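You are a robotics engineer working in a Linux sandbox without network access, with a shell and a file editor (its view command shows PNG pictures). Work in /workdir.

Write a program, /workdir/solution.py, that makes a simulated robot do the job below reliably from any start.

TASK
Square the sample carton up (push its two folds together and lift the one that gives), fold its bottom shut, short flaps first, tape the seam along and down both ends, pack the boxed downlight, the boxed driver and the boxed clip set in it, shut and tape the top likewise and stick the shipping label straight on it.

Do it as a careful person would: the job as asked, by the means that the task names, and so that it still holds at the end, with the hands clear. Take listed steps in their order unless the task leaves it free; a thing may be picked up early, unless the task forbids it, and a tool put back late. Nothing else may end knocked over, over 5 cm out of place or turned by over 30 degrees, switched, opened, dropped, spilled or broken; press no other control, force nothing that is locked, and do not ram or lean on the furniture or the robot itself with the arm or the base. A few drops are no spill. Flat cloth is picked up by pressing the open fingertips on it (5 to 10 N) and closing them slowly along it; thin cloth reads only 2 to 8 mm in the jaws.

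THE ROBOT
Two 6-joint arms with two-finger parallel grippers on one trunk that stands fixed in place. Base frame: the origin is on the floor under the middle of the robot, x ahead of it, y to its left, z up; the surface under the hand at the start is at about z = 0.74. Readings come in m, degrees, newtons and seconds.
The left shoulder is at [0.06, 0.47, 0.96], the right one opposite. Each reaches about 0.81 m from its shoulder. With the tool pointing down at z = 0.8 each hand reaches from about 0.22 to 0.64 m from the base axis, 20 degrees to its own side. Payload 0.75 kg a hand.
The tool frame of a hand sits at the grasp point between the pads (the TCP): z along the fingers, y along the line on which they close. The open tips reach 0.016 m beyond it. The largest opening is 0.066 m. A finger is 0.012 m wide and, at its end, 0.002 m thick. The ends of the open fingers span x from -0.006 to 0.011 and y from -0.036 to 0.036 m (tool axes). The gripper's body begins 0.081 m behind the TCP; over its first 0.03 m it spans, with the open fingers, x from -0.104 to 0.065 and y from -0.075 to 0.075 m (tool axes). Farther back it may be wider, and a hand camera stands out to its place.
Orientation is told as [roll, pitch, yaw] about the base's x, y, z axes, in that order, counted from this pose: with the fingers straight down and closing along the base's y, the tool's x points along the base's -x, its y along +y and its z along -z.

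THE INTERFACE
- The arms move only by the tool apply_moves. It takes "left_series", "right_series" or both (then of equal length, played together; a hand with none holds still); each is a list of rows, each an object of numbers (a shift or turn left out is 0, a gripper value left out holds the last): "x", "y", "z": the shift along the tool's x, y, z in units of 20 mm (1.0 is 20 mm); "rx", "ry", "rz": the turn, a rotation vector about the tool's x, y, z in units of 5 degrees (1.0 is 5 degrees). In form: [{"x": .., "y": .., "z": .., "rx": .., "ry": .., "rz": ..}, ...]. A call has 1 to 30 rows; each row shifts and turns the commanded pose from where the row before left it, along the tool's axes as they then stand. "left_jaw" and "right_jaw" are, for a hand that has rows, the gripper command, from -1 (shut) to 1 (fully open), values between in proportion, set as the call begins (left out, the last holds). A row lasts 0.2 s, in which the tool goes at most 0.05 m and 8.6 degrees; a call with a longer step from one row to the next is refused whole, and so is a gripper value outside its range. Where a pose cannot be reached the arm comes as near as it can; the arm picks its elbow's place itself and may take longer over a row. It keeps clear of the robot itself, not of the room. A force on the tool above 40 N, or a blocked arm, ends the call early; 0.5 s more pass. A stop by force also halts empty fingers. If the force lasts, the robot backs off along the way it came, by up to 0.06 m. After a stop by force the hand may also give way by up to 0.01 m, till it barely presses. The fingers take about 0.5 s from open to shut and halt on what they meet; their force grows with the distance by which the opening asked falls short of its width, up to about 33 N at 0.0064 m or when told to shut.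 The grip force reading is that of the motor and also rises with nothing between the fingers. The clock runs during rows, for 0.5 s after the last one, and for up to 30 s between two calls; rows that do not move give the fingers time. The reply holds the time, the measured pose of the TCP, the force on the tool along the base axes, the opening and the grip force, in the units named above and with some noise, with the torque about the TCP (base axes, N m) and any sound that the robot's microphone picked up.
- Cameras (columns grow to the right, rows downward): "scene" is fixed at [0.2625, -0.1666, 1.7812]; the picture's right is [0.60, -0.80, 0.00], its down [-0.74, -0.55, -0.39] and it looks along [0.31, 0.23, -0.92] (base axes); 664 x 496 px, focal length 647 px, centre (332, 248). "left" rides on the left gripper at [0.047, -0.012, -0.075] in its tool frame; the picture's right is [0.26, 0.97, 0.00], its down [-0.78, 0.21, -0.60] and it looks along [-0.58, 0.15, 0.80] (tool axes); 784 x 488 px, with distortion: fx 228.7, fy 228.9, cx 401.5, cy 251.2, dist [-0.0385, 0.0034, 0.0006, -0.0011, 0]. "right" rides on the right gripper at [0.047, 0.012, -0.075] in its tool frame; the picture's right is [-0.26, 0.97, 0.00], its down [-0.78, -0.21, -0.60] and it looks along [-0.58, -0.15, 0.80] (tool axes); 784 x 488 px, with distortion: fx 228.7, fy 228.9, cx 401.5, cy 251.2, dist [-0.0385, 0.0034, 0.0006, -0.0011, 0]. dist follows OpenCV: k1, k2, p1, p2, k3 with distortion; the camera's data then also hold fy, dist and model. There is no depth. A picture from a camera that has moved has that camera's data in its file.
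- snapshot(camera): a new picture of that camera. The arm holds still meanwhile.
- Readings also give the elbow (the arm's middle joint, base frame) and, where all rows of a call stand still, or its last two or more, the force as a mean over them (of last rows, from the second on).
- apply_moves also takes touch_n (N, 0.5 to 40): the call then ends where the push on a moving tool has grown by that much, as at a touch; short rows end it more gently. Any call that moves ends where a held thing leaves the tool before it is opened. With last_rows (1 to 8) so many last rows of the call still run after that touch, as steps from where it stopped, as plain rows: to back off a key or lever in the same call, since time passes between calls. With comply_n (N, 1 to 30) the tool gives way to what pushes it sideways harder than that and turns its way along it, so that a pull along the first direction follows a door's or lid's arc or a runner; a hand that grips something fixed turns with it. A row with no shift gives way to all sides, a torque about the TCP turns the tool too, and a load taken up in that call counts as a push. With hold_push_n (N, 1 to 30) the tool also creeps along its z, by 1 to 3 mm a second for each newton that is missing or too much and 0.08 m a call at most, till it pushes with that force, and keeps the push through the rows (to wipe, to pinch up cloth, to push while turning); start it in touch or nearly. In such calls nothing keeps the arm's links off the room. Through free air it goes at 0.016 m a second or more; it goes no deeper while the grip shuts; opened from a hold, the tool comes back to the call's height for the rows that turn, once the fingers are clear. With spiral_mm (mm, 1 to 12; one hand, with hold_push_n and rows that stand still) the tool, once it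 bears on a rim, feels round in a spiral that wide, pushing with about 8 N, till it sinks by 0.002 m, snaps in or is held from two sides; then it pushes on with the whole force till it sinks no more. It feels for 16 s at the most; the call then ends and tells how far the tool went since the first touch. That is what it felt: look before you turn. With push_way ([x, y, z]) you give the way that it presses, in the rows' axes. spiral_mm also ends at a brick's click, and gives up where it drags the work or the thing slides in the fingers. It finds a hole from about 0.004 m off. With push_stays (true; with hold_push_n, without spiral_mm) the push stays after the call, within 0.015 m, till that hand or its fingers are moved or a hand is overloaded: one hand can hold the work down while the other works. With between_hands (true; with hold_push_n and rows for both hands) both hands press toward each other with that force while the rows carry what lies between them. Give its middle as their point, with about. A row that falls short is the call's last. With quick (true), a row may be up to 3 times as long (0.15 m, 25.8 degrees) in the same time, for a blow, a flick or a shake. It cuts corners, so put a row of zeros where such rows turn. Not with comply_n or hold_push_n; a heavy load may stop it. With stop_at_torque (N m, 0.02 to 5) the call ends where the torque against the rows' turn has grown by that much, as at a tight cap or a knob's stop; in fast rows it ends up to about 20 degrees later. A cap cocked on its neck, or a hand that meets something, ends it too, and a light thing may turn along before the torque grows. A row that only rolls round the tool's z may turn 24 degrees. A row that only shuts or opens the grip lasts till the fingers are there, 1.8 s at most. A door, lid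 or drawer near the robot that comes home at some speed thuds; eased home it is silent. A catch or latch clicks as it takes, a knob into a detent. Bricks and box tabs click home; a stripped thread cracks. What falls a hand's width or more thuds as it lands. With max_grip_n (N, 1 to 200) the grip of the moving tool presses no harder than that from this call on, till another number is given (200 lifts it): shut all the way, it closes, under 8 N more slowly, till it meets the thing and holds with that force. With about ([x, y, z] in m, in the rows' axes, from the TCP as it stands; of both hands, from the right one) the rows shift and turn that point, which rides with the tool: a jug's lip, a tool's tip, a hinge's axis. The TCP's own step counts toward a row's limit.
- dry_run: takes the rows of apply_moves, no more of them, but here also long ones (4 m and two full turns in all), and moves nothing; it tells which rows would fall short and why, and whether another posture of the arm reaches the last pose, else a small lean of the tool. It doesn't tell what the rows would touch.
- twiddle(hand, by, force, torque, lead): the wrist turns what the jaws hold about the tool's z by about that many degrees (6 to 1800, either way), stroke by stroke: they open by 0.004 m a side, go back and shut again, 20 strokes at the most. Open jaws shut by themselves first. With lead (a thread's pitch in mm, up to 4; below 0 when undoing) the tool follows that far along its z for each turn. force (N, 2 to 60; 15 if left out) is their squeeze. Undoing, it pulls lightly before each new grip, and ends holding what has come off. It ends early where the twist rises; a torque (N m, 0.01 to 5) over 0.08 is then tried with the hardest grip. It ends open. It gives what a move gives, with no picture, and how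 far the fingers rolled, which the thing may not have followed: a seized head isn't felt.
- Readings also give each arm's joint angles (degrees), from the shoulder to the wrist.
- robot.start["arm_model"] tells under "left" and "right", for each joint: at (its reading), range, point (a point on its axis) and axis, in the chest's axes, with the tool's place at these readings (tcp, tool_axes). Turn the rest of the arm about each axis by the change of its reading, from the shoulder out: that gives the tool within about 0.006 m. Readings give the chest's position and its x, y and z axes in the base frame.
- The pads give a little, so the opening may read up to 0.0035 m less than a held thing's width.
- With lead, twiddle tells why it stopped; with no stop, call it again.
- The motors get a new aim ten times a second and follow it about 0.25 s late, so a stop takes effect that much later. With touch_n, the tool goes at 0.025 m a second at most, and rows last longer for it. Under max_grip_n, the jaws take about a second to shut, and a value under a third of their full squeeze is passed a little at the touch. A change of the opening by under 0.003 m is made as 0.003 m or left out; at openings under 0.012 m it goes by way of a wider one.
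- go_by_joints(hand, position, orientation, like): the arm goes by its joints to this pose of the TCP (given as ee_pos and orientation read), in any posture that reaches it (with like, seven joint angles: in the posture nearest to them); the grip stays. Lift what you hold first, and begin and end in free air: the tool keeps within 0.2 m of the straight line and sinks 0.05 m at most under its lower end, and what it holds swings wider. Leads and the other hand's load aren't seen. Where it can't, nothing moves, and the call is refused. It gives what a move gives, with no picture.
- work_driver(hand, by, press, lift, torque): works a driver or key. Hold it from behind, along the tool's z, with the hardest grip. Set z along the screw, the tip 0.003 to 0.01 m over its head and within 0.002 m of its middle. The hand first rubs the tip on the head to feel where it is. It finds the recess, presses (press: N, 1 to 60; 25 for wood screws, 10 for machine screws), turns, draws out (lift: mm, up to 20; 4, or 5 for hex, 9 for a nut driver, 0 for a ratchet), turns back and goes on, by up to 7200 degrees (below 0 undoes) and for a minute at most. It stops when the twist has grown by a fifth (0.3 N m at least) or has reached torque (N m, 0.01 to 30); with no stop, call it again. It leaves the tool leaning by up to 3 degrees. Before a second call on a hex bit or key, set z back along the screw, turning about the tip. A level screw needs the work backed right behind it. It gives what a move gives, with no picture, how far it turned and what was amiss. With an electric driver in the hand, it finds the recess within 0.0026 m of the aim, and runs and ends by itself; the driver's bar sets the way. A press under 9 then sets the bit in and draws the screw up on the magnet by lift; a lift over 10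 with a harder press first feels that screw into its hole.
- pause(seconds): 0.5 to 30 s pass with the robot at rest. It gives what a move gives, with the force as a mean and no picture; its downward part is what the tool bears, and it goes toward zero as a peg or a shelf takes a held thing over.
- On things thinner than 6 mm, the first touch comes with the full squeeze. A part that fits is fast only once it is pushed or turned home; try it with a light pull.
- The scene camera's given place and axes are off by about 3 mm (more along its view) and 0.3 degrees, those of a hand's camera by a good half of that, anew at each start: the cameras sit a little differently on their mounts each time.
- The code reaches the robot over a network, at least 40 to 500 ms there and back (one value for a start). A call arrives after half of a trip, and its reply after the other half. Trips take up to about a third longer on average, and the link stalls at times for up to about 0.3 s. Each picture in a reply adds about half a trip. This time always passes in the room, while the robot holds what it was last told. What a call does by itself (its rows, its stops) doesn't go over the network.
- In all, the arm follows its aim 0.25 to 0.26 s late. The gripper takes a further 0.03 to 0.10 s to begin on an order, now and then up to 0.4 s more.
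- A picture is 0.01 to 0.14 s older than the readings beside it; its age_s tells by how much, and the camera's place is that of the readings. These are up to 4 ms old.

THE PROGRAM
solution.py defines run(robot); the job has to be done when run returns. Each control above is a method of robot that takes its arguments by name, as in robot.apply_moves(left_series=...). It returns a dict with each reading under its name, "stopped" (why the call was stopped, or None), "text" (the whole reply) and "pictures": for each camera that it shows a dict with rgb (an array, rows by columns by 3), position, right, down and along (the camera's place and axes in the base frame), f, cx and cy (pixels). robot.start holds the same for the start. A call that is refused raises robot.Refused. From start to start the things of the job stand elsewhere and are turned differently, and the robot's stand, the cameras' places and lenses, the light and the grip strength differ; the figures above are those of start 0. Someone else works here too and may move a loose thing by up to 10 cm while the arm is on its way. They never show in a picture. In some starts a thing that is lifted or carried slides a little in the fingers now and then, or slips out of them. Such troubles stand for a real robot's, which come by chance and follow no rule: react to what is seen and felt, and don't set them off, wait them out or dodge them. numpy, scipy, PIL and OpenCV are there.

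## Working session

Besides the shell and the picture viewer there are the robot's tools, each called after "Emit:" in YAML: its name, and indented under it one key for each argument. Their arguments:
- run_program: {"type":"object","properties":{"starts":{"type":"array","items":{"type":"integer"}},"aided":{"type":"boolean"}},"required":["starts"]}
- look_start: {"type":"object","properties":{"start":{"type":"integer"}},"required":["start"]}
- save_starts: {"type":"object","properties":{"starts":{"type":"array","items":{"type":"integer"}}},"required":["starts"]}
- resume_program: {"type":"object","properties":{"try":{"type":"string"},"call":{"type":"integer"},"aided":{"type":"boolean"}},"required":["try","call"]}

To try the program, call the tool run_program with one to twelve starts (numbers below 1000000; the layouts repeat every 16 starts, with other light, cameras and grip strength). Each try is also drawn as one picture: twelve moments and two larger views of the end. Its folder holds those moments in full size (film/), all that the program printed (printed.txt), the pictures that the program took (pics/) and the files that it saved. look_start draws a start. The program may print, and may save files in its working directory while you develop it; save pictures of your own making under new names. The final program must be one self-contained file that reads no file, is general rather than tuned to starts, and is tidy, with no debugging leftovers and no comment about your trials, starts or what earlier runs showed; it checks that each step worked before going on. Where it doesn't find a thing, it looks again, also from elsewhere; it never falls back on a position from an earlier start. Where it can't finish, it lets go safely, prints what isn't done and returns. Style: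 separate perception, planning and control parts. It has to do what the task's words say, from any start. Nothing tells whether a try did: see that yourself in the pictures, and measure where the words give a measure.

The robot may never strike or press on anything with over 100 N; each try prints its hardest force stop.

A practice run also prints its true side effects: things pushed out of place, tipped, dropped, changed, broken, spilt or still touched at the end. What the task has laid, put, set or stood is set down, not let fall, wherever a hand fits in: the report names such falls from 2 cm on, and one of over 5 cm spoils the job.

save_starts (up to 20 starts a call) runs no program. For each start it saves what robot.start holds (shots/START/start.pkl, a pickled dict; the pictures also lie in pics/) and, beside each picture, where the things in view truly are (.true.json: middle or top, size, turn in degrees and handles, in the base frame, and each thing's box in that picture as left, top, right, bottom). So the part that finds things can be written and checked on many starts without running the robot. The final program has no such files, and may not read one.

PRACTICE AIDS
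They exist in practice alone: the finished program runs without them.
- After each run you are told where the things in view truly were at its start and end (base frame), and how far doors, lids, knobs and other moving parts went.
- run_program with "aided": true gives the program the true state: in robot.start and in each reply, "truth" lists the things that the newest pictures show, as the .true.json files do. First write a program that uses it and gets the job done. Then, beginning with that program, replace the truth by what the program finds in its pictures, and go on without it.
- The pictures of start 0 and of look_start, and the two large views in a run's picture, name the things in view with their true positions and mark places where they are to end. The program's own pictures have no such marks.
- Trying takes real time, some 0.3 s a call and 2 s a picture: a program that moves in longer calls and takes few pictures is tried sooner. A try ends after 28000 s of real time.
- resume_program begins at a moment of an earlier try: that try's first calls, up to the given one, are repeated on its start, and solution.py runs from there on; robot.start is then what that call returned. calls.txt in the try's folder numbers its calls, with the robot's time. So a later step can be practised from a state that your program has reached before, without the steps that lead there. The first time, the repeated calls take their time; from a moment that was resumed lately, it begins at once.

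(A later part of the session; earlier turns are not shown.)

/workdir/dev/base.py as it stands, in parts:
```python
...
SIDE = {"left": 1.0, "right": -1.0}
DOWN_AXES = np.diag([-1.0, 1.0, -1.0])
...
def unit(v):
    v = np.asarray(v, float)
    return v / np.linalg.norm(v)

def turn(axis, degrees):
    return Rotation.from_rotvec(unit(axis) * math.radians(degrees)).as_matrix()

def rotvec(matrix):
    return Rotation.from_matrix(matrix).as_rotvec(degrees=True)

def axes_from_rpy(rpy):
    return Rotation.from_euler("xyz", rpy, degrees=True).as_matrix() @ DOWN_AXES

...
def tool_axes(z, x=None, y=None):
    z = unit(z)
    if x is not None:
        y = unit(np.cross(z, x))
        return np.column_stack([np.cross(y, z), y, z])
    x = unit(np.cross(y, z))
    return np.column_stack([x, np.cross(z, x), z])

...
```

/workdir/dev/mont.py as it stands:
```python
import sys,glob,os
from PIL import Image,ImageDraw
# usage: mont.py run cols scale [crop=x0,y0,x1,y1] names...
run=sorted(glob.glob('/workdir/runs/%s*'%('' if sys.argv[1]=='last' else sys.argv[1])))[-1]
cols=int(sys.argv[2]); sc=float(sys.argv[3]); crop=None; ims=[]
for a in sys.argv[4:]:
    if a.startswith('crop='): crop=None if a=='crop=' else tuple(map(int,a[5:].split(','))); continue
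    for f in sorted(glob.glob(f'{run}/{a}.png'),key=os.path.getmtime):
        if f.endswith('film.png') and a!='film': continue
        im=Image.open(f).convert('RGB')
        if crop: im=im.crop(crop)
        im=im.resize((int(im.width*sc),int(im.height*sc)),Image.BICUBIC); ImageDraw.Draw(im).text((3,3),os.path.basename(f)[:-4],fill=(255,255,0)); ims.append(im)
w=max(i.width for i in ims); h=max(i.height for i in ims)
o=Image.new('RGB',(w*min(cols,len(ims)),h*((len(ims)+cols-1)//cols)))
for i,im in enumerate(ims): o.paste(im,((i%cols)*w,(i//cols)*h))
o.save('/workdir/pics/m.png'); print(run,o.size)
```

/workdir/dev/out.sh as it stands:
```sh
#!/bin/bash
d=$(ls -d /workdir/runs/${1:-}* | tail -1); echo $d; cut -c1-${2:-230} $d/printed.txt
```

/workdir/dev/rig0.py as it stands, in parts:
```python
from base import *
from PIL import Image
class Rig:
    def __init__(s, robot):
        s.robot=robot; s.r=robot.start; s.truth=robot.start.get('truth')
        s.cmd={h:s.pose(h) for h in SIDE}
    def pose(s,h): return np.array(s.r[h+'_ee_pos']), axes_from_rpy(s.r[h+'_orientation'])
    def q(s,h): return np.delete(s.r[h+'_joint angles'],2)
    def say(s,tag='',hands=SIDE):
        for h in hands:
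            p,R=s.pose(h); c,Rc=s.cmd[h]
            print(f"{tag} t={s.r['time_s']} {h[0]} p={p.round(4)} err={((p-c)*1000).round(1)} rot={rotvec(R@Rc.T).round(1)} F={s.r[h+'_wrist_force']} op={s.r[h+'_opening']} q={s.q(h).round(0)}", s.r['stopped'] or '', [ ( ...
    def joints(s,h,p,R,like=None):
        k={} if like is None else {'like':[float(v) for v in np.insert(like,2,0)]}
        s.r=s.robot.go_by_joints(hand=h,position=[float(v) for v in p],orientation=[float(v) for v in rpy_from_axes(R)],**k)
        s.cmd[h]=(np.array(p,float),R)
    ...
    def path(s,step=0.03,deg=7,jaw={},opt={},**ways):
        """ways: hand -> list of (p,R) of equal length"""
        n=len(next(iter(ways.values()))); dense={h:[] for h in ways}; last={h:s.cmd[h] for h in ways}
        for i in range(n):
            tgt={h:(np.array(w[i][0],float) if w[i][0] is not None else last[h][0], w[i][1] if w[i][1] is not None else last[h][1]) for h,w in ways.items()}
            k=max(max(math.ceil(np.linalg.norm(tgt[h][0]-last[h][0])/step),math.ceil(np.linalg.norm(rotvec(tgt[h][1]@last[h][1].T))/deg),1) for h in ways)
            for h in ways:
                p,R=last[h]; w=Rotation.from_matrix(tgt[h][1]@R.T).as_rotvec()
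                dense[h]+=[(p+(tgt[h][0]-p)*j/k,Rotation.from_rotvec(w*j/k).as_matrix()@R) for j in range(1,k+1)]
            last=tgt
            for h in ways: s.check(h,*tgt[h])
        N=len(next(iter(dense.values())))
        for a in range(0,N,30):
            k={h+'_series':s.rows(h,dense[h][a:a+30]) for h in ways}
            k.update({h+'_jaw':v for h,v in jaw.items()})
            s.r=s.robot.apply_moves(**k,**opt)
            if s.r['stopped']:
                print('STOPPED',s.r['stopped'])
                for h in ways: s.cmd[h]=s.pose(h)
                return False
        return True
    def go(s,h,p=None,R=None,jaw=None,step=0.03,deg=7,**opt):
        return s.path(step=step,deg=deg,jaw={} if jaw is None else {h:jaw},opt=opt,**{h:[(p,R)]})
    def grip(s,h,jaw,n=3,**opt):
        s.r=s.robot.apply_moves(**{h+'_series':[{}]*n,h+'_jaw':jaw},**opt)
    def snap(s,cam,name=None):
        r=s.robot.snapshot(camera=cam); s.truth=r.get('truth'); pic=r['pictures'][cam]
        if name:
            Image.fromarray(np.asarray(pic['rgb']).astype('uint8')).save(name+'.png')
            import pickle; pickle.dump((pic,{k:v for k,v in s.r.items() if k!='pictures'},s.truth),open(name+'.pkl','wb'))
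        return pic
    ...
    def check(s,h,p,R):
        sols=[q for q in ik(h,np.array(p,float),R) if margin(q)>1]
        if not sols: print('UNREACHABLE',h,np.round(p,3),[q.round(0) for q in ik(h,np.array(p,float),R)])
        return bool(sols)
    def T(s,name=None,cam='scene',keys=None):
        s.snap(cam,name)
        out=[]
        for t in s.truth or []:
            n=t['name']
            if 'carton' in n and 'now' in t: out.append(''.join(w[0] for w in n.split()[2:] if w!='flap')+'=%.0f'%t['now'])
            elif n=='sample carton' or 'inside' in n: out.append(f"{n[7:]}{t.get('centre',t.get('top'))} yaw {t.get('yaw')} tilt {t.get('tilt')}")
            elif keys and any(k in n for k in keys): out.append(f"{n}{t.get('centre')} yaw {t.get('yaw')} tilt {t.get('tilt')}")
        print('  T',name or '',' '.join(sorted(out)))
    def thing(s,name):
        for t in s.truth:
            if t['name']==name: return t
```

View /workdir/pics/m.png

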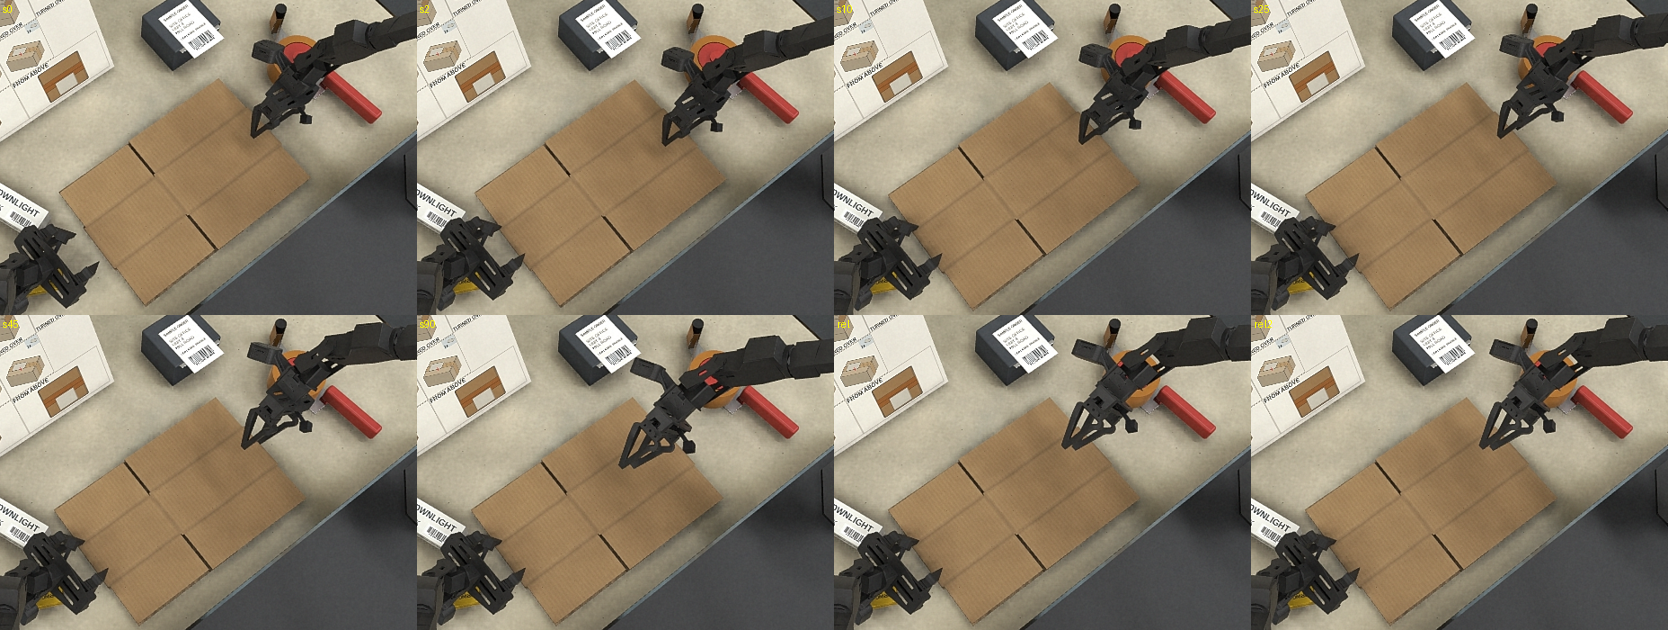

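```bash
cd /workdir; python3 - <<'E'
s=open('/workdir/dev/rig0.py').read()
s=s.replace("from PIL import Image\n","from PIL import Image\nimport builtins\n_log=open('log.txt','a')\ndef print(*a): builtins.print(*a,file=_log,flush=True)\n")
s=s.replace("s.r['stopped'] or '', [","[").replace("print('STOPPED',s.r['stopped'])","print('STOPPED',s.r['stopped'][:90])")
s=s.replace("p={p.round(4)}","p={(p*1000).round().astype(int)}").replace(" rot={rotvec(R@Rc.T).round(1)}"," rot={rotvec(R@Rc.T).round().astype(int)}").replace(" q={s.q(h).round(0)}\"","\"+(f' q={s.q(h).round().astype(int)}' if q else '')").replace("def say(s,tag='',hands=SIDE):","def say(s,tag='',hands=SIDE,q=False):").replace("((p-c)*1000).round(1)","((p-c)*1000).round().astype(int)")
s=s.replace("""elif n=='sample carton' or 'inside' in n: out.append(f"{n[7:]}{t.get('centre',t.get('top'))} yaw {t.get('yaw')} tilt {t.get('tilt')}")""","""elif 'inside' in n: out.append(f"~in{t.get('top')} yaw {t.get('yaw')}")""")
open('/workdir/dev/rig0.py','w').write(s)
E
sed -i 's#printed.txt#log.txt#' dev/out.sh
cat > solution.py <<'E'
import sys; sys.path.insert(0,'/workdir/dev')
from rig0 import *
def run(robot):
    g=Rig(robot); D=DOWN_AXES
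    x0=0.375; yl=0.101; yh=-0.139; yr=-0.309
    RL=tool_axes([0,-1,-1.2],x=[0,-1,1]); RR=turn(X,30)@D
    tipL=np.array([-0.006,0,0.016]); tipR=np.array([0,-0.034,0.016])
    L=lambda p:(np.array(p)-RL@tipL,RL); R=lambda p,RR=RR:(np.array(p)-RR@tipR,RR)
    g.path(left=[L([x0,yl+0.025,0.9]),L([x0,yl+0.025,0.77])],right=[R([x0,yr-0.015,0.9]),R([x0,yr-0.015,0.77])]); g.say('a')
    for z in (0.75,0.745,0.74,0.735,0.73,0.72,0.737):
        g.path(step=0.005,left=[L([x0,yl+0.025,z])]*3,right=[R([x0,yr-0.015,z])]*3); g.say('z%.3f'%z)
    for d in (0.01,0.02,0.025,0.03,0.035,0.04):
        g.path(step=0.005,left=[L([x0,yl+0.025-d,z])]*2,right=[R([x0,yr-0.015+d,z])]*2); g.say('d%.3f'%d); g.T('d%d'%(d*1000))
    g.snap('left','l'); g.snap('right','r')
    for a in (10,25,45,70,90):
        p=[x0,yh+0.005-0.155*math.cos(math.radians(a)),0.742+0.155*math.sin(math.radians(a))]
        g.go('right',*R(p,turn(X,30+a/3)@D),step=0.01); g.say('arc%d'%a); g.T('s%d'%a)
    g.go('right',g.cmd['right'][0]+[0,-0.06,0],step=0.01); g.T('rel')
    robot.pause(seconds=10); g.T('rel2')
E
```

```text
(no output)
```

Emit:
run_program:
  starts: [9]
  aided: true

```text
start 9: the program ran to its end; ended at 49 s after 36 calls; force stops 6, the hardest at 47 N; side effects: none; picture: runs/005_start9/film.png
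truly, at the start (base frame, m): sample carton middle [0.375, -0.019, 0.742], turned -90.0 degrees; boxed downlight middle [0.545, 0.195, 0.761], turned -158.0 degrees; sample carton inside top [0.33, -0.019, 0.828], turned -90.0 degrees; boxed driver middle [0.396, 0.333, 0.756], turned -171.0 degrees; boxed clip set middle [0.391, 0.218, 0.755], turned 64.0 degrees; shipping label middle [0.61, -0.304, 0.815], turned -90.0 degrees; sample carton back wall middle [0.375, -0.189, 0.752], turned to 178.0 degrees (shut 90.0, open 0.0); sample carton back bottom flap middle [0.281, -0.189, 0.752], turned to 0.0 degrees (shut 90.0, open 0.0); sample carton front bottom flap middle [0.281, -0.019, 0.742], turned to 0.0 degrees (shut 90.0, open 0.0); sample carton left wall middle [0.375, 0.016, 0.749], turned to 2.0 degrees (shut 90.0, open 0.0); sample carton left bottom flap middle [0.285, 0.016, 0.749], turned to 0.0 degrees (shut 90.0, open 0.0); sample carton back top flap middle [0.469, -0.189, 0.752], turned to 0.0 degrees (shut 90.0, open 0.0); sample carton front top flap middle [0.469, -0.019, 0.742], turned to 0.0 degrees (shut 90.0, open 0.0); sample carton left top flap middle [0.465, 0.016, 0.749], turned to 0.0 degrees (shut 90.0, open 0.0); leaflet middle [0.764, 0.056, 0.873], turned -90.0 degrees; label feeder middle [0.636, -0.304, 0.777], turned -90.0 degrees
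truly, at the end (base frame, m): sample carton middle [0.393, 0.011, 0.742], turned -87.0 degrees; boxed downlight middle [0.545, 0.195, 0.761], turned -158.0 degrees; sample carton inside top [0.348, 0.009, 0.829], turned -87.0 degrees; boxed driver middle [0.396, 0.333, 0.756], turned -171.0 degrees; boxed clip set middle [0.394, 0.19, 0.755], turned 67.0 degrees; shipping label middle [0.61, -0.304, 0.815], turned -90.0 degrees; sample carton left wall middle [0.391, 0.047, 0.749], turned to 2.0 degrees (shut 90.0, open 0.0); sample carton left bottom flap middle [0.301, 0.042, 0.748], turned to 0.2 degrees (shut 90.0, open 0.0); sample carton left top flap middle [0.481, 0.051, 0.748], turned to 0.1 degrees (shut 90.0, open 0.0); sample carton front bottom flap middle [0.299, 0.007, 0.742], turned to -0.0 degrees (shut 90.0, open 0.0); sample carton front top flap middle [0.487, 0.016, 0.742], turned to 0.0 degrees (shut 90.0, open 0.0); sample carton back wall middle [0.401, -0.158, 0.752], turned to 178.0 degrees (shut 90.0, open 0.0); sample carton back bottom flap middle [0.308, -0.163, 0.751], turned to 0.5 degrees (shut 90.0, open 0.0); sample carton back top flap middle [0.495, -0.154, 0.751], turned to 0.4 degrees (shut 90.0, open 0.0); red tape gun middle [0.399, -0.457, 0.769], turned 5.0 degrees; label feeder middle [0.636, -0.304, 0.777], turned -90.0 degrees
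truly, parts that move: sample carton back wall turns from 90 (shut) to 0 (open) degrees: 178 at the start, 178 to 178 on the way, 178 at the end; sample carton back bottom flap turns from 90 (shut) to 0 (open) degrees: 0 at the start, 0 to 0.5 on the way, 0.5 at the end; sample carton front bottom flap turns from 90 (shut) to 0 (open) degrees: 0 at the start, 0 to 0 on the way, -0 at the end; sample carton left wall turns from 90 (shut) to 0 (open) degrees: 2 at the start, 2 to 2 on the way, 2 at the end; sample carton left bottom flap turns from 90 (shut) to 0 (open) degrees: 0 at the start, 0 to 0.2 on the way, 0.2 at the end; sample carton back top flap turns from 90 (shut) to 0 (open) degrees: 0 at the start, 0 to 0.4 on the way, 0.4 at the end; sample carton front top flap turns from 90 (shut) to 0 (open) degrees: 0 at the start, 0 to 0 on the way, 0 at the end; sample carton left top flap turns from 90 (shut) to 0 (open) degrees: 0 at the start, 0 to 0.1 on the way, 0.1 at the end
```

```bash
cd /workdir; dev/out.sh; python3 dev/mont.py last 4 0.8 crop=200,50,664,400 d40 s25 s45 s90 rel rel2 crop=150,50,650,400 l r
```

```text
/workdir/runs/005_start9
a t=4.4 l p=[380 133 790] err=[5 2 4] rot=[ 0 -1  0] F=[0.6, 0.3, 1.7] op=0.066 
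a t=4.4 r p=[ 378 -299  805] err=[3 3 4] rot=[1 0 0] F=[1.9, 0.3, 2.1] op=0.066 
z0.750 t=6.3 l p=[378 134 768] err=[3 3 2] rot=[0 0 0] F=[-1.6, 1.9, 2.6] op=0.066 
z0.750 t=6.3 r p=[ 378 -299  785] err=[3 4 5] rot=[1 0 0] F=[1.0, 0.3, 2.9] op=0.066 
z0.745 t=7.8 l p=[378 134 765] err=[3 2 3] rot=[0 0 0] F=[-1.7, 2.0, 1.3] op=0.066 
z0.745 t=7.8 r p=[ 377 -299  780] err=[2 4 4] rot=[1 0 0] F=[-0.6, 0.5, 1.8] op=0.066 
z0.740 t=9.1 l p=[378 134 760] err=[3 3 3] rot=[0 0 0] F=[-2.1, 2.2, 2.1] op=0.066 
z0.740 t=9.1 r p=[ 377 -299  776] err=[2 4 5] rot=[1 0 0] F=[-0.4, -0.5, 1.9] op=0.066 
z0.735 t=10.5 l p=[378 134 754] err=[3 3 3] rot=[0 0 0] F=[-2.6, 1.7, 3.2] op=0.066 
z0.735 t=10.5 r p=[ 377 -299  775] err=[2 3 9] rot=[1 0 0] F=[-7.4, -5.4, 19.7] op=0.0656 
STOPPED stopped in row 4 (right hand): the force on the tool passed its limit at 42 N (the reading
z0.730 t=11.8 l p=[377 134 749] err=[0 0 0] rot=[0 0 0] F=[-1.0, 0.8, 2.3] op=0.066 
z0.730 t=11.8 r p=[ 377 -300  775] err=[0 0 0] rot=[0 0 0] F=[-1.1, -2.1, 8.0] op=0.0656 
STOPPED stopped in row 5 (right hand): the force on the tool passed its limit at 47 N (the reading
z0.720 t=13.4 l p=[378 134 748] err=[0 0 0] rot=[0 0 0] F=[-1.9, 1.0, 2.7] op=0.066 
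z0.720 t=13.4 r p=[ 377 -300  776] err=[0 0 0] rot=[0 0 0] F=[-0.6, -1.2, 6.6] op=0.0656 
z0.737 t=14.8 l p=[377 134 749] err=[ 2  3 -4] rot=[0 0 1] F=[2.6, -0.9, -1.7] op=0.066 
z0.737 t=14.8 r p=[ 377 -300  775] err=[2 3 7] rot=[1 0 0] F=[-4.2, 0.5, 14.1] op=0.0647 
d0.010 t=16.1 l p=[374 126 751] err=[-1  4 -2] rot=[1 0 0] F=[-0.6, 2.9, 0.1] op=0.066 
d0.010 t=16.1 r p=[ 377 -299  774] err=[ 2 -7  7] rot=[ 0  0 -1] F=[-7.4, -8.9, 22.3] op=0.0656 
  T d10 bb=0 bt=0 bw=178 fb=0 ft=0 lb=0 lt=0 lw=2 ~in[0.33, -0.019, 0.828] yaw -90.0
d0.020 t=17.8 l p=[376 115 756] err=[1 3 2] rot=[0 0 0] F=[-3.3, 2.0, 1.6] op=0.066 
d0.020 t=17.8 r p=[ 378 -299  774] err=[  3 -16   6] rot=[ 0  0 -2] F=[-14.3, -18.0, 29.4] op=0.066 
  T d20 bb=0 bt=0 bw=178 fb=0 ft=0 lb=0 lt=0 lw=2 ~in[0.33, -0.019, 0.828] yaw -90.0
STOPPED stopped in row 2 (right hand): the force on the tool passed its limit at 43 N (the reading
d0.025 t=19.1 l p=[376 112 756] err=[0 0 0] rot=[0 0 0] F=[0.9, -1.2, -0.3] op=0.066 
d0.025 t=19.1 r p=[ 378 -299  774] err=[0 0 0] rot=[0 0 0] F=[-2.1, -2.1, 4.5] op=0.066 
  T d25 bb=0 bt=0 bw=178 fb=0 ft=0 lb=0 lt=0 lw=2 ~in[0.33, -0.019, 0.828] yaw -90.0
STOPPED stopped in row 7 (right hand): the force on the tool passed its limit at 46 N (the reading
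d0.030 t=21.1 l p=[375 109 756] err=[0 0 0] rot=[0 0 0] F=[0.4, 0.3, -1.3] op=0.066 
d0.030 t=21.1 r p=[ 378 -298  774] err=[0 0 0] rot=[0 0 0] F=[1.0, -0.2, 1.0] op=0.066 
  T d30 bb=0 bt=0 bw=178 fb=0 ft=0 lb=0 lt=0 lw=2 ~in[0.33, -0.019, 0.828] yaw -90.0
STOPPED stopped in row 7 (right hand): the force on the tool passed its limit at 43 N (the reading
d0.035 t=23.4 l p=[377 102 757] err=[0 0 0] rot=[0 0 0] F=[0.7, -1.5, -0.3] op=0.066 
d0.035 t=23.4 r p=[ 381 -296  774] err=[0 0 0] rot=[0 0 0] F=[0.1, 0.8, 0.7] op=0.066 
  T d35 bb=0 bt=0 bw=178 fb=0 ft=0 lb=0 lt=0 lw=2 ~in[0.33, -0.019, 0.828] yaw -90.0
STOPPED stopped in row 8 (right hand): the force on the tool passed its limit at 42 N (the reading
d0.040 t=25.6 l p=[377  98 757] err=[0 0 0] rot=[0 0 0] F=[-0.9, -0.4, 0.7] op=0.066 
d0.040 t=25.6 r p=[ 382 -293  774] err=[0 0 0] rot=[0 0 0] F=[1.2, -0.3, 2.8] op=0.0658 
  T d40 bb=0 bt=0 bw=178 fb=0 ft=0 lb=0 lt=0 lw=2 ~in[0.33, -0.019, 0.828] yaw -90.0
arc10 t=28.0 l p=[382 102 757] err=[5 3 0] rot=[0 0 1] F=[0.4, 3.0, 3.6] op=0.066 
arc10 t=28.0 r p=[ 375 -280  793] err=[  0 -13  -8] rot=[-1  1 -1] F=[0.8, -5.1, -3.9] op=0.066 
  T s10 bb=0 bt=0 bw=178 ft=0 lb=0 lt=0 lw=2 rb=-0 rt=-0 rw=2 ~in[0.332, -0.009, 0.832] yaw -91.0
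arc25 t=29.9 l p=[385 104 758] err=[8 6 1] rot=[0 0 1] F=[0.0, 6.1, 6.5] op=0.0658 
arc25 t=29.9 r p=[ 374 -272  832] err=[ -1 -14 -10] rot=[-2  1 -1] F=[-1.1, -8.2, -2.7] op=0.066 
  T s25 bb=0 bt=0 bw=178 ft=0 lb=0 lt=0 lw=2 rb=-0 rt=-0 rw=2 ~in[0.335, 0.006, 0.842] yaw -92.0
arc45 t=31.9 l p=[392 109 760] err=[16 11  4] rot=[0 0 2] F=[0.5, 10.0, 9.5] op=0.066 
arc45 t=31.9 r p=[ 380 -258  874] err=[  5 -27 -13] rot=[-3  0 -3] F=[-2.5, -16.3, -1.4] op=0.066 
  T s45 bb=0 bw=178 fb=-0 ft=0 lb=0 lt=0 lw=2 rb=-0 rt=-0 rw=2 ~in[0.341, 0.028, 0.852] yaw -92.0
arc70 t=34.2 l p=[378  97 760] err=[ 1 -1  3] rot=[0 0 0] F=[-0.3, 1.2, 2.0] op=0.066 
arc70 t=34.2 r p=[ 371 -182  919] err=[-4 -3 -5] rot=[-1  0  0] F=[-1.7, -0.4, -1.6] op=0.066 
  T s70 bb=0 bt=0 bw=178 fb=-0 ft=0 lb=0 lt=0 lw=2 rb=-0 rw=2 ~in[0.348, 0.009, 0.829] yaw -87.0
arc90 t=36.0 l p=[378  97 760] err=[ 1 -1  3] rot=[0 0 0] F=[-0.9, 1.4, 1.9] op=0.066 
arc90 t=36.0 r p=[ 372 -135  932] err=[-4 -4 -3] rot=[-1  0  0] F=[-3.2, -3.7, 1.2] op=0.066 
  T s90 bb=0 bt=0 bw=178 fb=-0 ft=0 lb=0 lt=0 lw=2 rb=-0 rw=2 ~in[0.348, 0.009, 0.829] yaw -87.0
  T rel bb=0 bt=0 bw=178 fb=-0 ft=0 lb=0 lt=0 lw=2 rb=-0 rw=2 ~in[0.348, 0.009, 0.829] yaw -87.0
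  T rel2 bb=0 bt=0 bw=178 fb=-0 ft=0 lb=0 lt=0 lw=2 rb=-0 rw=2 ~in[0.348, 0.009, 0.829] yaw -87.0
/workdir/runs/005_start9 (1600, 560)
```

View /workdir/pics/m.png

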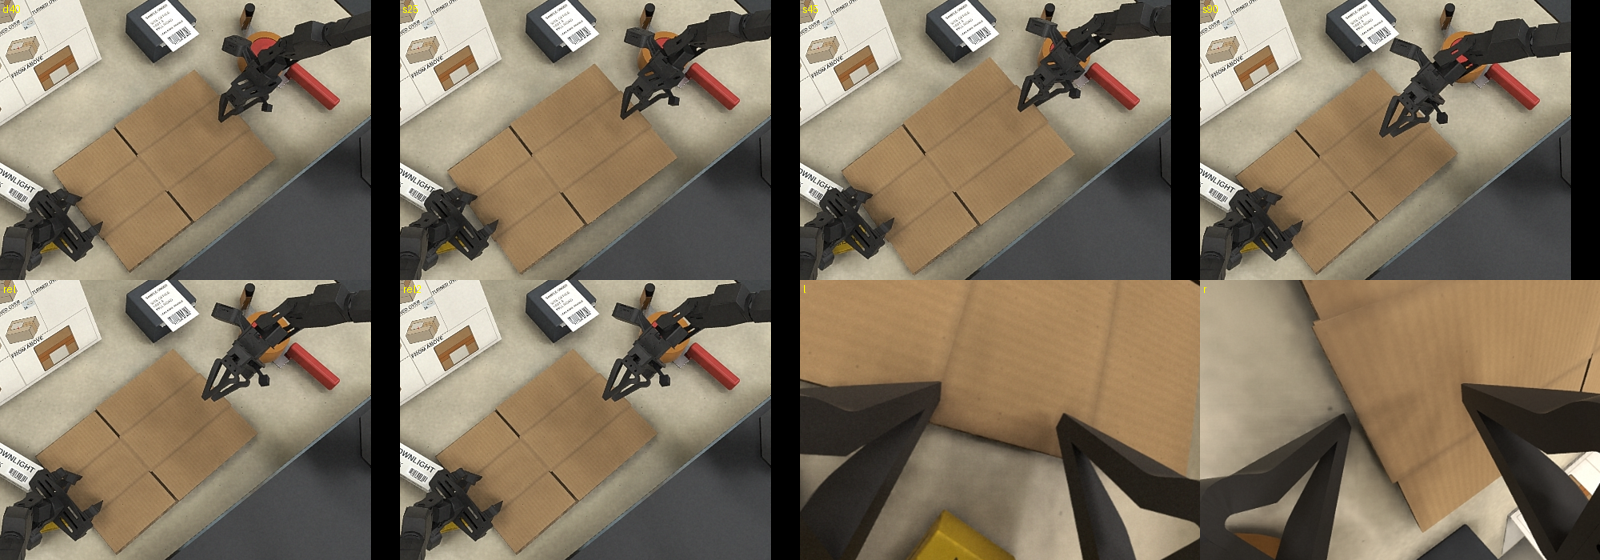

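```bash
cd /workdir; cat > solution.py <<'E'
import sys; sys.path.insert(0,'/workdir/dev')
from rig0 import *
def run(robot):
    g=Rig(robot); c=robot.start['pictures']['scene']
    C=np.array(c['position']); al=np.array(c['along']); rt=np.array(c['right']); dn=np.array(c['down'])
    g.go('right',[0.3,-0.5,1.1],DOWN_AXES)
    mid=C+al*0.55
    print(mid,rt,dn)
    z=unit(rt-dn*0.0)
    p=mid+z*0.11
    for name,R,jaw in (('xo',tool_axes(z,x=-al),1),('xc',tool_axes(z,x=-al),-1),('yc',tool_axes(z,y=al),-1),('xb',tool_axes(z,x=al),1)):
        g.check('left',p,R)
        g.joints('left',p,R); g.grip('left',jaw,5); g.say(name,['left'],q=True); g.snap('scene',name)
        if name=='xc': g.snap('left','closed')
E
cat > dev/cam.py <<'E'
import numpy as np, cv2
def project(pic,P):
    P=np.atleast_2d(np.asarray(P,float))-np.array(pic['position'])
    x,y,z=P@np.array(pic['right']),P@np.array(pic['down']),P@np.array(pic['along'])
    x=x/z;y=y/z
    if 'dist' in pic:
        k1,k2,p1,p2,k3=pic['dist']; r=x*x+y*y; s=1+k1*r+k2*r*r+k3*r**3
        x,y=x*s+2*p1*x*y+p2*(r+2*x*x),y*s+p1*(r+2*y*y)+2*p2*x*y
    return np.stack([pic['f']*x+pic['cx'],pic.get('fy',pic['f'])*y+pic['cy']],1)
def rays(pic,uv):
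    uv=np.atleast_2d(np.asarray(uv,float))
    K=np.array([[pic['f'],0,pic['cx']],[0,pic.get('fy',pic['f']),pic['cy']],[0,0,1]])
    n=cv2.undistortPointsIter(uv.reshape(-1,1,2),K,np.array(pic.get('dist',[0]*5),float),None,None,(cv2.TERM_CRITERIA_COUNT,20,0)).reshape(-1,2) if hasattr(cv2,'undistortPointsIter') else cv2.undistortPoints(uv.reshape(-1,1,2),K,np.array(pic.get('dist',[0]*5),float)).reshape(-1,2)
    return n[:,:1]*np.array(pic['right'])+n[:,1:]*np.array(pic['down'])+np.array(pic['along'])
def on_plane(pic,uv,z):
    d=rays(pic,uv); c=np.array(pic['position']); return c+d*((z-c[2])/d[:,2:])
def ortho(pic,origin,ex,ey,xr,yr,res=0.001):
    xs=np.arange(xr[0],xr[1],res); ys=np.arange(yr[1],yr[0],-res); gx,gy=np.meshgrid(xs,ys)
    uv=project(pic,np.array(origin)+gx.reshape(-1,1)*ex+gy.reshape(-1,1)*ey).astype('float32').reshape(*gx.shape,2)
    return cv2.remap(np.asarray(pic['rgb']),uv[...,0],uv[...,1],cv2.INTER_CUBIC)
def grid(im,xr,yr,res,step=0.02):
    im=np.ascontiguousarray(im)
    for x in np.arange(np.ceil(xr[0]/step)*step,xr[1],step):
        u=int(round((x-xr[0])/res)); im[::3,min(u,im.shape[1]-1)]=(0,255,255); cv2.putText(im,'%d'%round(x*1000),(u+1,10),0,0.35,(255,0,0))
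    for y in np.arange(np.ceil(yr[0]/step)*step,yr[1],step):
        v=int(round((yr[1]-y)/res)); im[min(v,im.shape[0]-1),::3]=(0,255,255); cv2.putText(im,'%d'%round(y*1000),(1,v-1),0,0.35,(255,0,0))
    return im
E
```

```text
(no output)
```

Emit:
run_program:
  starts: [9]

```text
start 9: the program ran to its end; ended at 19 s after 14 calls; force stops 0; side effects: none; picture: runs/006_start9/film.png
truly, at the start (base frame, m): sample carton middle [0.375, -0.019, 0.742], turned -90.0 degrees; boxed downlight middle [0.545, 0.195, 0.761], turned -158.0 degrees; sample carton inside top [0.33, -0.019, 0.828], turned -90.0 degrees; boxed driver middle [0.396, 0.333, 0.756], turned -171.0 degrees; boxed clip set middle [0.391, 0.218, 0.755], turned 64.0 degrees; shipping label middle [0.61, -0.304, 0.815], turned -90.0 degrees; sample carton back wall middle [0.375, -0.189, 0.752], turned to 178.0 degrees (shut 90.0, open 0.0); sample carton back bottom flap middle [0.281, -0.189, 0.752], turned to 0.0 degrees (shut 90.0, open 0.0); sample carton front bottom flap middle [0.281, -0.019, 0.742], turned to 0.0 degrees (shut 90.0, open 0.0); sample carton left wall middle [0.375, 0.016, 0.749], turned to 2.0 degrees (shut 90.0, open 0.0); sample carton left bottom flap middle [0.285, 0.016, 0.749], turned to 0.0 degrees (shut 90.0, open 0.0); sample carton back top flap middle [0.469, -0.189, 0.752], turned to 0.0 degrees (shut 90.0, open 0.0); sample carton front top flap middle [0.469, -0.019, 0.742], turned to 0.0 degrees (shut 90.0, open 0.0); sample carton left top flap middle [0.465, 0.016, 0.749], turned to 0.0 degrees (shut 90.0, open 0.0); leaflet middle [0.764, 0.056, 0.873], turned -90.0 degrees; label feeder middle [0.636, -0.304, 0.777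], turned -90.0 degrees
truly, at the end (base frame, m): boxed downlight middle [0.545, 0.195, 0.761], turned -158.0 degrees; boxed driver middle [0.396, 0.333, 0.756], turned -171.0 degrees; boxed clip set middle [0.391, 0.218, 0.755], turned 64.0 degrees; shipping label middle [0.61, -0.304, 0.815], turned -90.0 degrees; red tape gun middle [0.399, -0.457, 0.769], turned 5.0 degrees; sample carton right bottom flap middle [0.285, -0.224, 0.745], turned to -0.0 degrees (shut 90.0, open 0.0)
truly, parts that move: sample carton back wall turns from 90 (shut) to 0 (open) degrees: 178 at the start, 178 to 178 on the way, 178 at the end; sample carton back bottom flap turns from 90 (shut) to 0 (open) degrees: 0 at the start, 0 to 0 on the way, 0 at the end; sample carton front bottom flap turns from 90 (shut) to 0 (open) degrees: 0 at the start, 0 to 0 on the way, 0 at the end; sample carton left wall turns from 90 (shut) to 0 (open) degrees: 2 at the start, 2 to 2 on the way, 2 at the end; sample carton left bottom flap turns from 90 (shut) to 0 (open) degrees: 0 at the start, 0 to 0 on the way, 0 at the end; sample carton back top flap turns from 90 (shut) to 0 (open) degrees: 0 at the start, 0 to 0 on the way, 0 at the end; sample carton front top flap turns from 90 (shut) to 0 (open) degrees: 0 at the start, 0 to 0 on the way, 0 at the end; sample carton left top flap turns from 90 (shut) to 0 (open) degrees: 0 at the start, 0 to 0 on the way, 0 at the end
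```

```bash
cd /workdir; dev/out.sh; python3 - <<'E'
import sys,glob,pickle; sys.path.insert(0,'dev')
from base import *; from cam import *
from PIL import Image
d=sorted(glob.glob('runs/*'))[-1]; ims=[]
for n,ax in (('xo',1),('xc',1),('yc',0),('xb',1)):
    pic,r,_=pickle.load(open(f'{d}/{n}.pkl','rb')); p=np.array(r['left_ee_pos']); R=axes_from_rpy(r['left_orientation'])
    xr=(-0.27,0.04); yr=(-0.125,0.11)
    im=ortho(pic,p,R[:,2],R[:,ax],xr,yr,0.0004); im=(255*(im/255.)**0.6).astype('uint8')
    ims.append(grid(im,xr,yr,0.0004))
Image.fromarray(np.vstack([np.hstack(ims[:2]),np.hstack(ims[2:])])).save('pics/m.png')
E
```

```text
/workdir/runs/006_start9
[0.307185 0.102435 1.275485] [-0.6069 -0.7948  0.    ] [-0.7465  0.57   -0.3432]
xo t=7.5 l p=[ 248   11 1258] err=[  7  -4 -17] rot=[2 1 0] F=[1.5, -0.9, -1.7] op=0.066 q=[44 14 71 88 83 76] 
xc t=10.5 l p=[ 247   12 1260] err=[  6  -4 -16] rot=[2 1 0] F=[-2.2, 2.4, -2.1] op=0.0 q=[44 14 71 89 83 77] 
yc t=14.6 l p=[ 246   11 1261] err=[  6  -4 -14] rot=[2 1 0] F=[-2.9, 2.2, -2.9] op=0.0 q=[ 44  14  71  88  83 -12] 
xb t=18.8 l p=[ 246   11 1262] err=[  6  -4 -13] rot=[2 1 0] F=[2.1, -1.7, 1.6] op=0.066 q=[  44   14   71   88   83 -103] 
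```

View /workdir/pics/m.png

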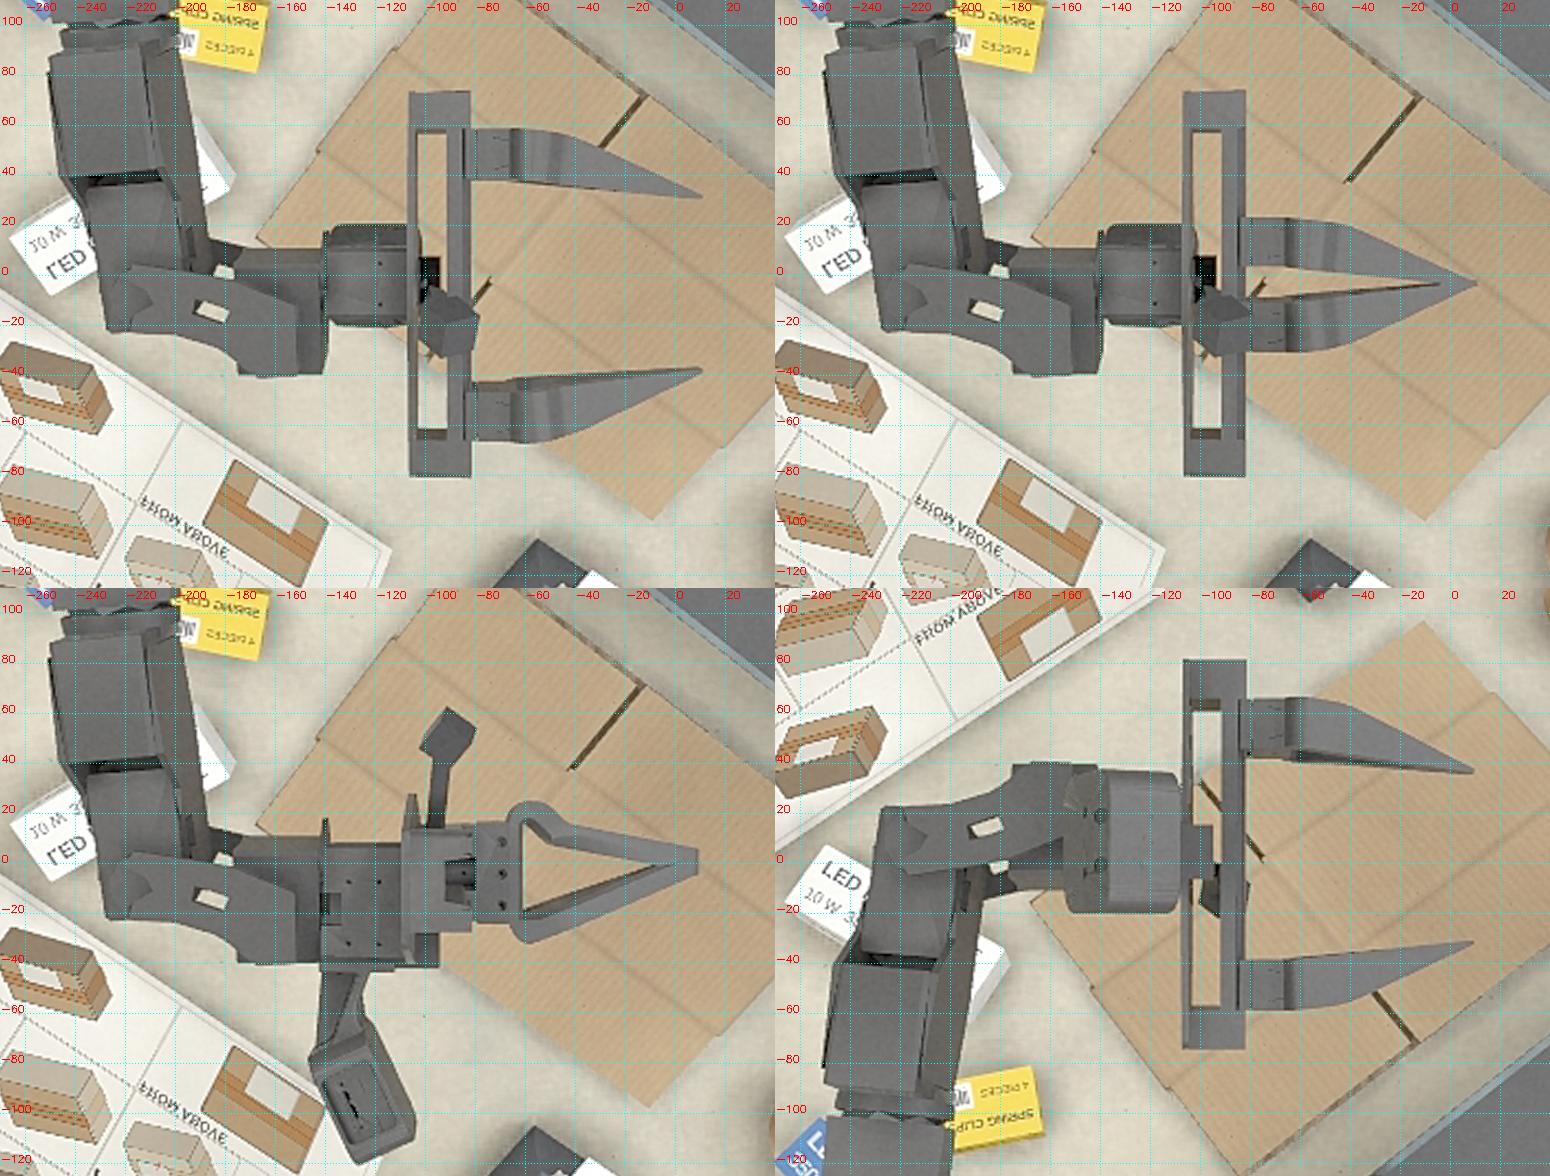

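```bash
cd /workdir
cat >> dev/rig0.py <<'E'
    def carton0(s):
        t=s.thing('sample carton inside'); a=math.radians(t['yaw']+90); ex=np.array([math.cos(a),math.sin(a),0]); ey=np.cross(Z,ex)
        o=np.array(t['top'])+0.045*ex; o[2]=0.74; return o,ex,ey
    def touch(s,h,d,dist=0.04,n=8):
        p,R=s.cmd[h]; s.go(h,p+np.array(d)*dist,touch_n=n,step=0.004); return s.pose(h)
E
cat > solution.py <<'E'
import sys; sys.path.insert(0,'/workdir/dev')
from rig0 import *
def run(robot):
    g=Rig(robot); D=DOWN_AXES
    o,ex,ey=g.carton0(); F=np.column_stack([ex,ey,Z])
    tip=np.array([0,0,0.015])
    def P(y,z,t): R=F@turn(X,t)@D; return (o+ey*y+Z*z-R@tip,R)
    tz=lambda h:(g.pose(h)[0]+g.pose(h)[1]@tip-o)@F
    g.path(jaw={'left':-1,'right':-1},left=[P(0.14,0.15,-15),P(0.14,0.025,-15)],right=[P(-0.31,0.15,25),P(-0.31,0.025,25)]); g.say('a')
    g.touch('left',-Z); g.say('touch',['left']); zl=tz('left')[2]
    g.touch('right',-Z); g.say('touch',['right']); zr=tz('right')[2]; print(tz('left'),tz('right'))
    g.path(step=0.005,left=[P(0.135,zl+0.003,-15)]*2,right=[P(-0.305,zr+0.004,25)]*2); g.say('b'); print(tz('left'),tz('right'))
    for d in (0.012,0.018,0.024,0.03):
        g.path(step=0.003,left=[P(0.135-d,zl+0.001,-15)]*2,right=[P(-0.305+d,zr+0.004,25)]*2); g.say('d%.3f'%d); g.T('d%d'%(d*1000)); print(tz('left'),tz('right'))
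    for a in (5,10,20,35,55,75,90):
        t=min(15+a/2,45)
        g.path(step=0.005,right=[P(-0.12+0.012-0.17*math.cos(math.radians(a)),0.16*math.sin(math.radians(a)),25+a/4)],left=[P(0.112,zl+0.001,-t)]); g.say('arc%d'%a); g.T('s%d'%a)
    g.go('right',g.cmd['right'][0]-ey*0.06,step=0.01); g.T('rel')
    robot.pause(seconds=10); g.T('rel2')
E
```

```text
(no output)
```

Emit:
run_program:
  starts: [11]
  aided: true

```text
start 11: the program ran to its end; ended at 46 s after 30 calls; force stops 0; side effects: order left is still touched; order right is still touched; picture: runs/007_start11/film.png
truly, at the start (base frame, m): sample carton middle [0.378, 0.009, 0.742], turned -102.0 degrees; boxed downlight middle [0.495, 0.324, 0.761], turned -60.0 degrees; sample carton inside top [0.334, 0.018, 0.828], turned -102.0 degrees; boxed driver middle [0.305, 0.422, 0.756], turned 6.0 degrees; boxed clip set middle [0.321, 0.292, 0.755], turned -37.0 degrees; shipping label middle [0.66, -0.255, 0.815], turned -91.0 degrees; sample carton back wall middle [0.343, -0.158, 0.752], turned to 178.0 degrees (shut 90.0, open 0.0); sample carton back bottom flap middle [0.251, -0.138, 0.752], turned to 0.0 degrees (shut 90.0, open 0.0); sample carton left wall middle [0.385, 0.043, 0.749], turned to 2.0 degrees (shut 90.0, open 0.0); sample carton back top flap middle [0.434, -0.177, 0.752], turned to 0.0 degrees (shut 90.0, open 0.0); sample carton front bottom flap middle [0.286, 0.028, 0.742], turned to 0.0 degrees (shut 90.0, open 0.0); sample carton left bottom flap middle [0.297, 0.062, 0.749], turned to 0.0 degrees (shut 90.0, open 0.0); sample carton front top flap middle [0.469, -0.011, 0.742], turned to 0.0 degrees (shut 90.0, open 0.0); sample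 carton left top flap middle [0.473, 0.024, 0.749], turned to 0.0 degrees (shut 90.0, open 0.0); leaflet middle [0.727, 0.136, 0.873], turned -86.0 degrees; red tape gun middle [0.428, -0.428, 0.769], turned -16.0 degrees
truly, at the end (base frame, m): sample carton middle [0.378, 0.004, 0.78], turned -102.0 degrees; boxed downlight middle [0.495, 0.324, 0.761], turned -60.0 degrees; sample carton inside top [0.34, 0.04, 0.862], turned -102.0 degrees; boxed driver middle [0.305, 0.422, 0.756], turned 6.0 degrees; boxed clip set middle [0.321, 0.292, 0.755], turned -37.0 degrees; shipping label middle [0.66, -0.255, 0.815], turned -91.0 degrees; sample carton right wall middle [0.347, -0.15, 0.892], turned to 42.1 degrees (shut 90.0, open 0.0); sample carton left wall middle [0.393, 0.077, 0.818], turned to 42.1 degrees (shut 90.0, open 0.0); sample carton right bottom flap middle [0.259, -0.131, 0.892], turned to -0.1 degrees (shut 90.0, open 0.0); sample carton right top flap middle [0.435, -0.168, 0.892], turned to -0.2 degrees (shut 90.0, open 0.0); sample carton back wall middle [0.362, -0.077, 0.931], turned to 137.9 degrees (shut 90.0, open 0.0); sample carton left top flap middle [0.481, 0.059, 0.818], turned to 0.0 degrees (shut 90.0, open 0.0); sample carton left bottom flap middle [0.305, 0.095, 0.818], turned to 0.0 degrees (shut 90.0, open 0.0); sample carton back bottom flap middle [0.27, -0.058, 0.931], turned to 0.1 degrees (shut 90.0, open 0.0); sample carton back top flap middle [0.454, -0.096, 0.931], turned to 0.2 degrees (shut 90.0, open 0.0); sample carton front top flap middle [0.47, -0.015, 0.78], turned to 0.2 degrees (shut 90.0, open 0.0)
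truly, parts that move: sample carton back wall turns from 90 (shut) to 0 (open) degrees: 178 at the start, 109 to 178 on the way, 137.9 at the end; sample carton back bottom flap turns from 90 (shut) to 0 (open) degrees: 0 at the start, 0 to 0.1 on the way, 0.1 at the end; sample carton left wall turns from 90 (shut) to 0 (open) degrees: 2 at the start, 2 to 71 on the way, 42.1 at the end; sample carton back top flap turns from 90 (shut) to 0 (open) degrees: 0 at the start, 0 to 0.2 on the way, 0.2 at the end; sample carton front bottom flap turns from 90 (shut) to 0 (open) degrees: 0 at the start, 0 to 0.2 on the way, 0.2 at the end; sample carton left bottom flap turns from 90 (shut) to 0 (open) degrees: 0 at the start, 0 to 0 on the way, 0 at the end; sample carton front top flap turns from 90 (shut) to 0 (open) degrees: 0 at the start, 0 to 0.3 on the way, 0.2 at the end; sample carton left top flap turns from 90 (shut) to 0 (open) degrees: 0 at the start, 0 to 0 on the way, 0 at the end
```

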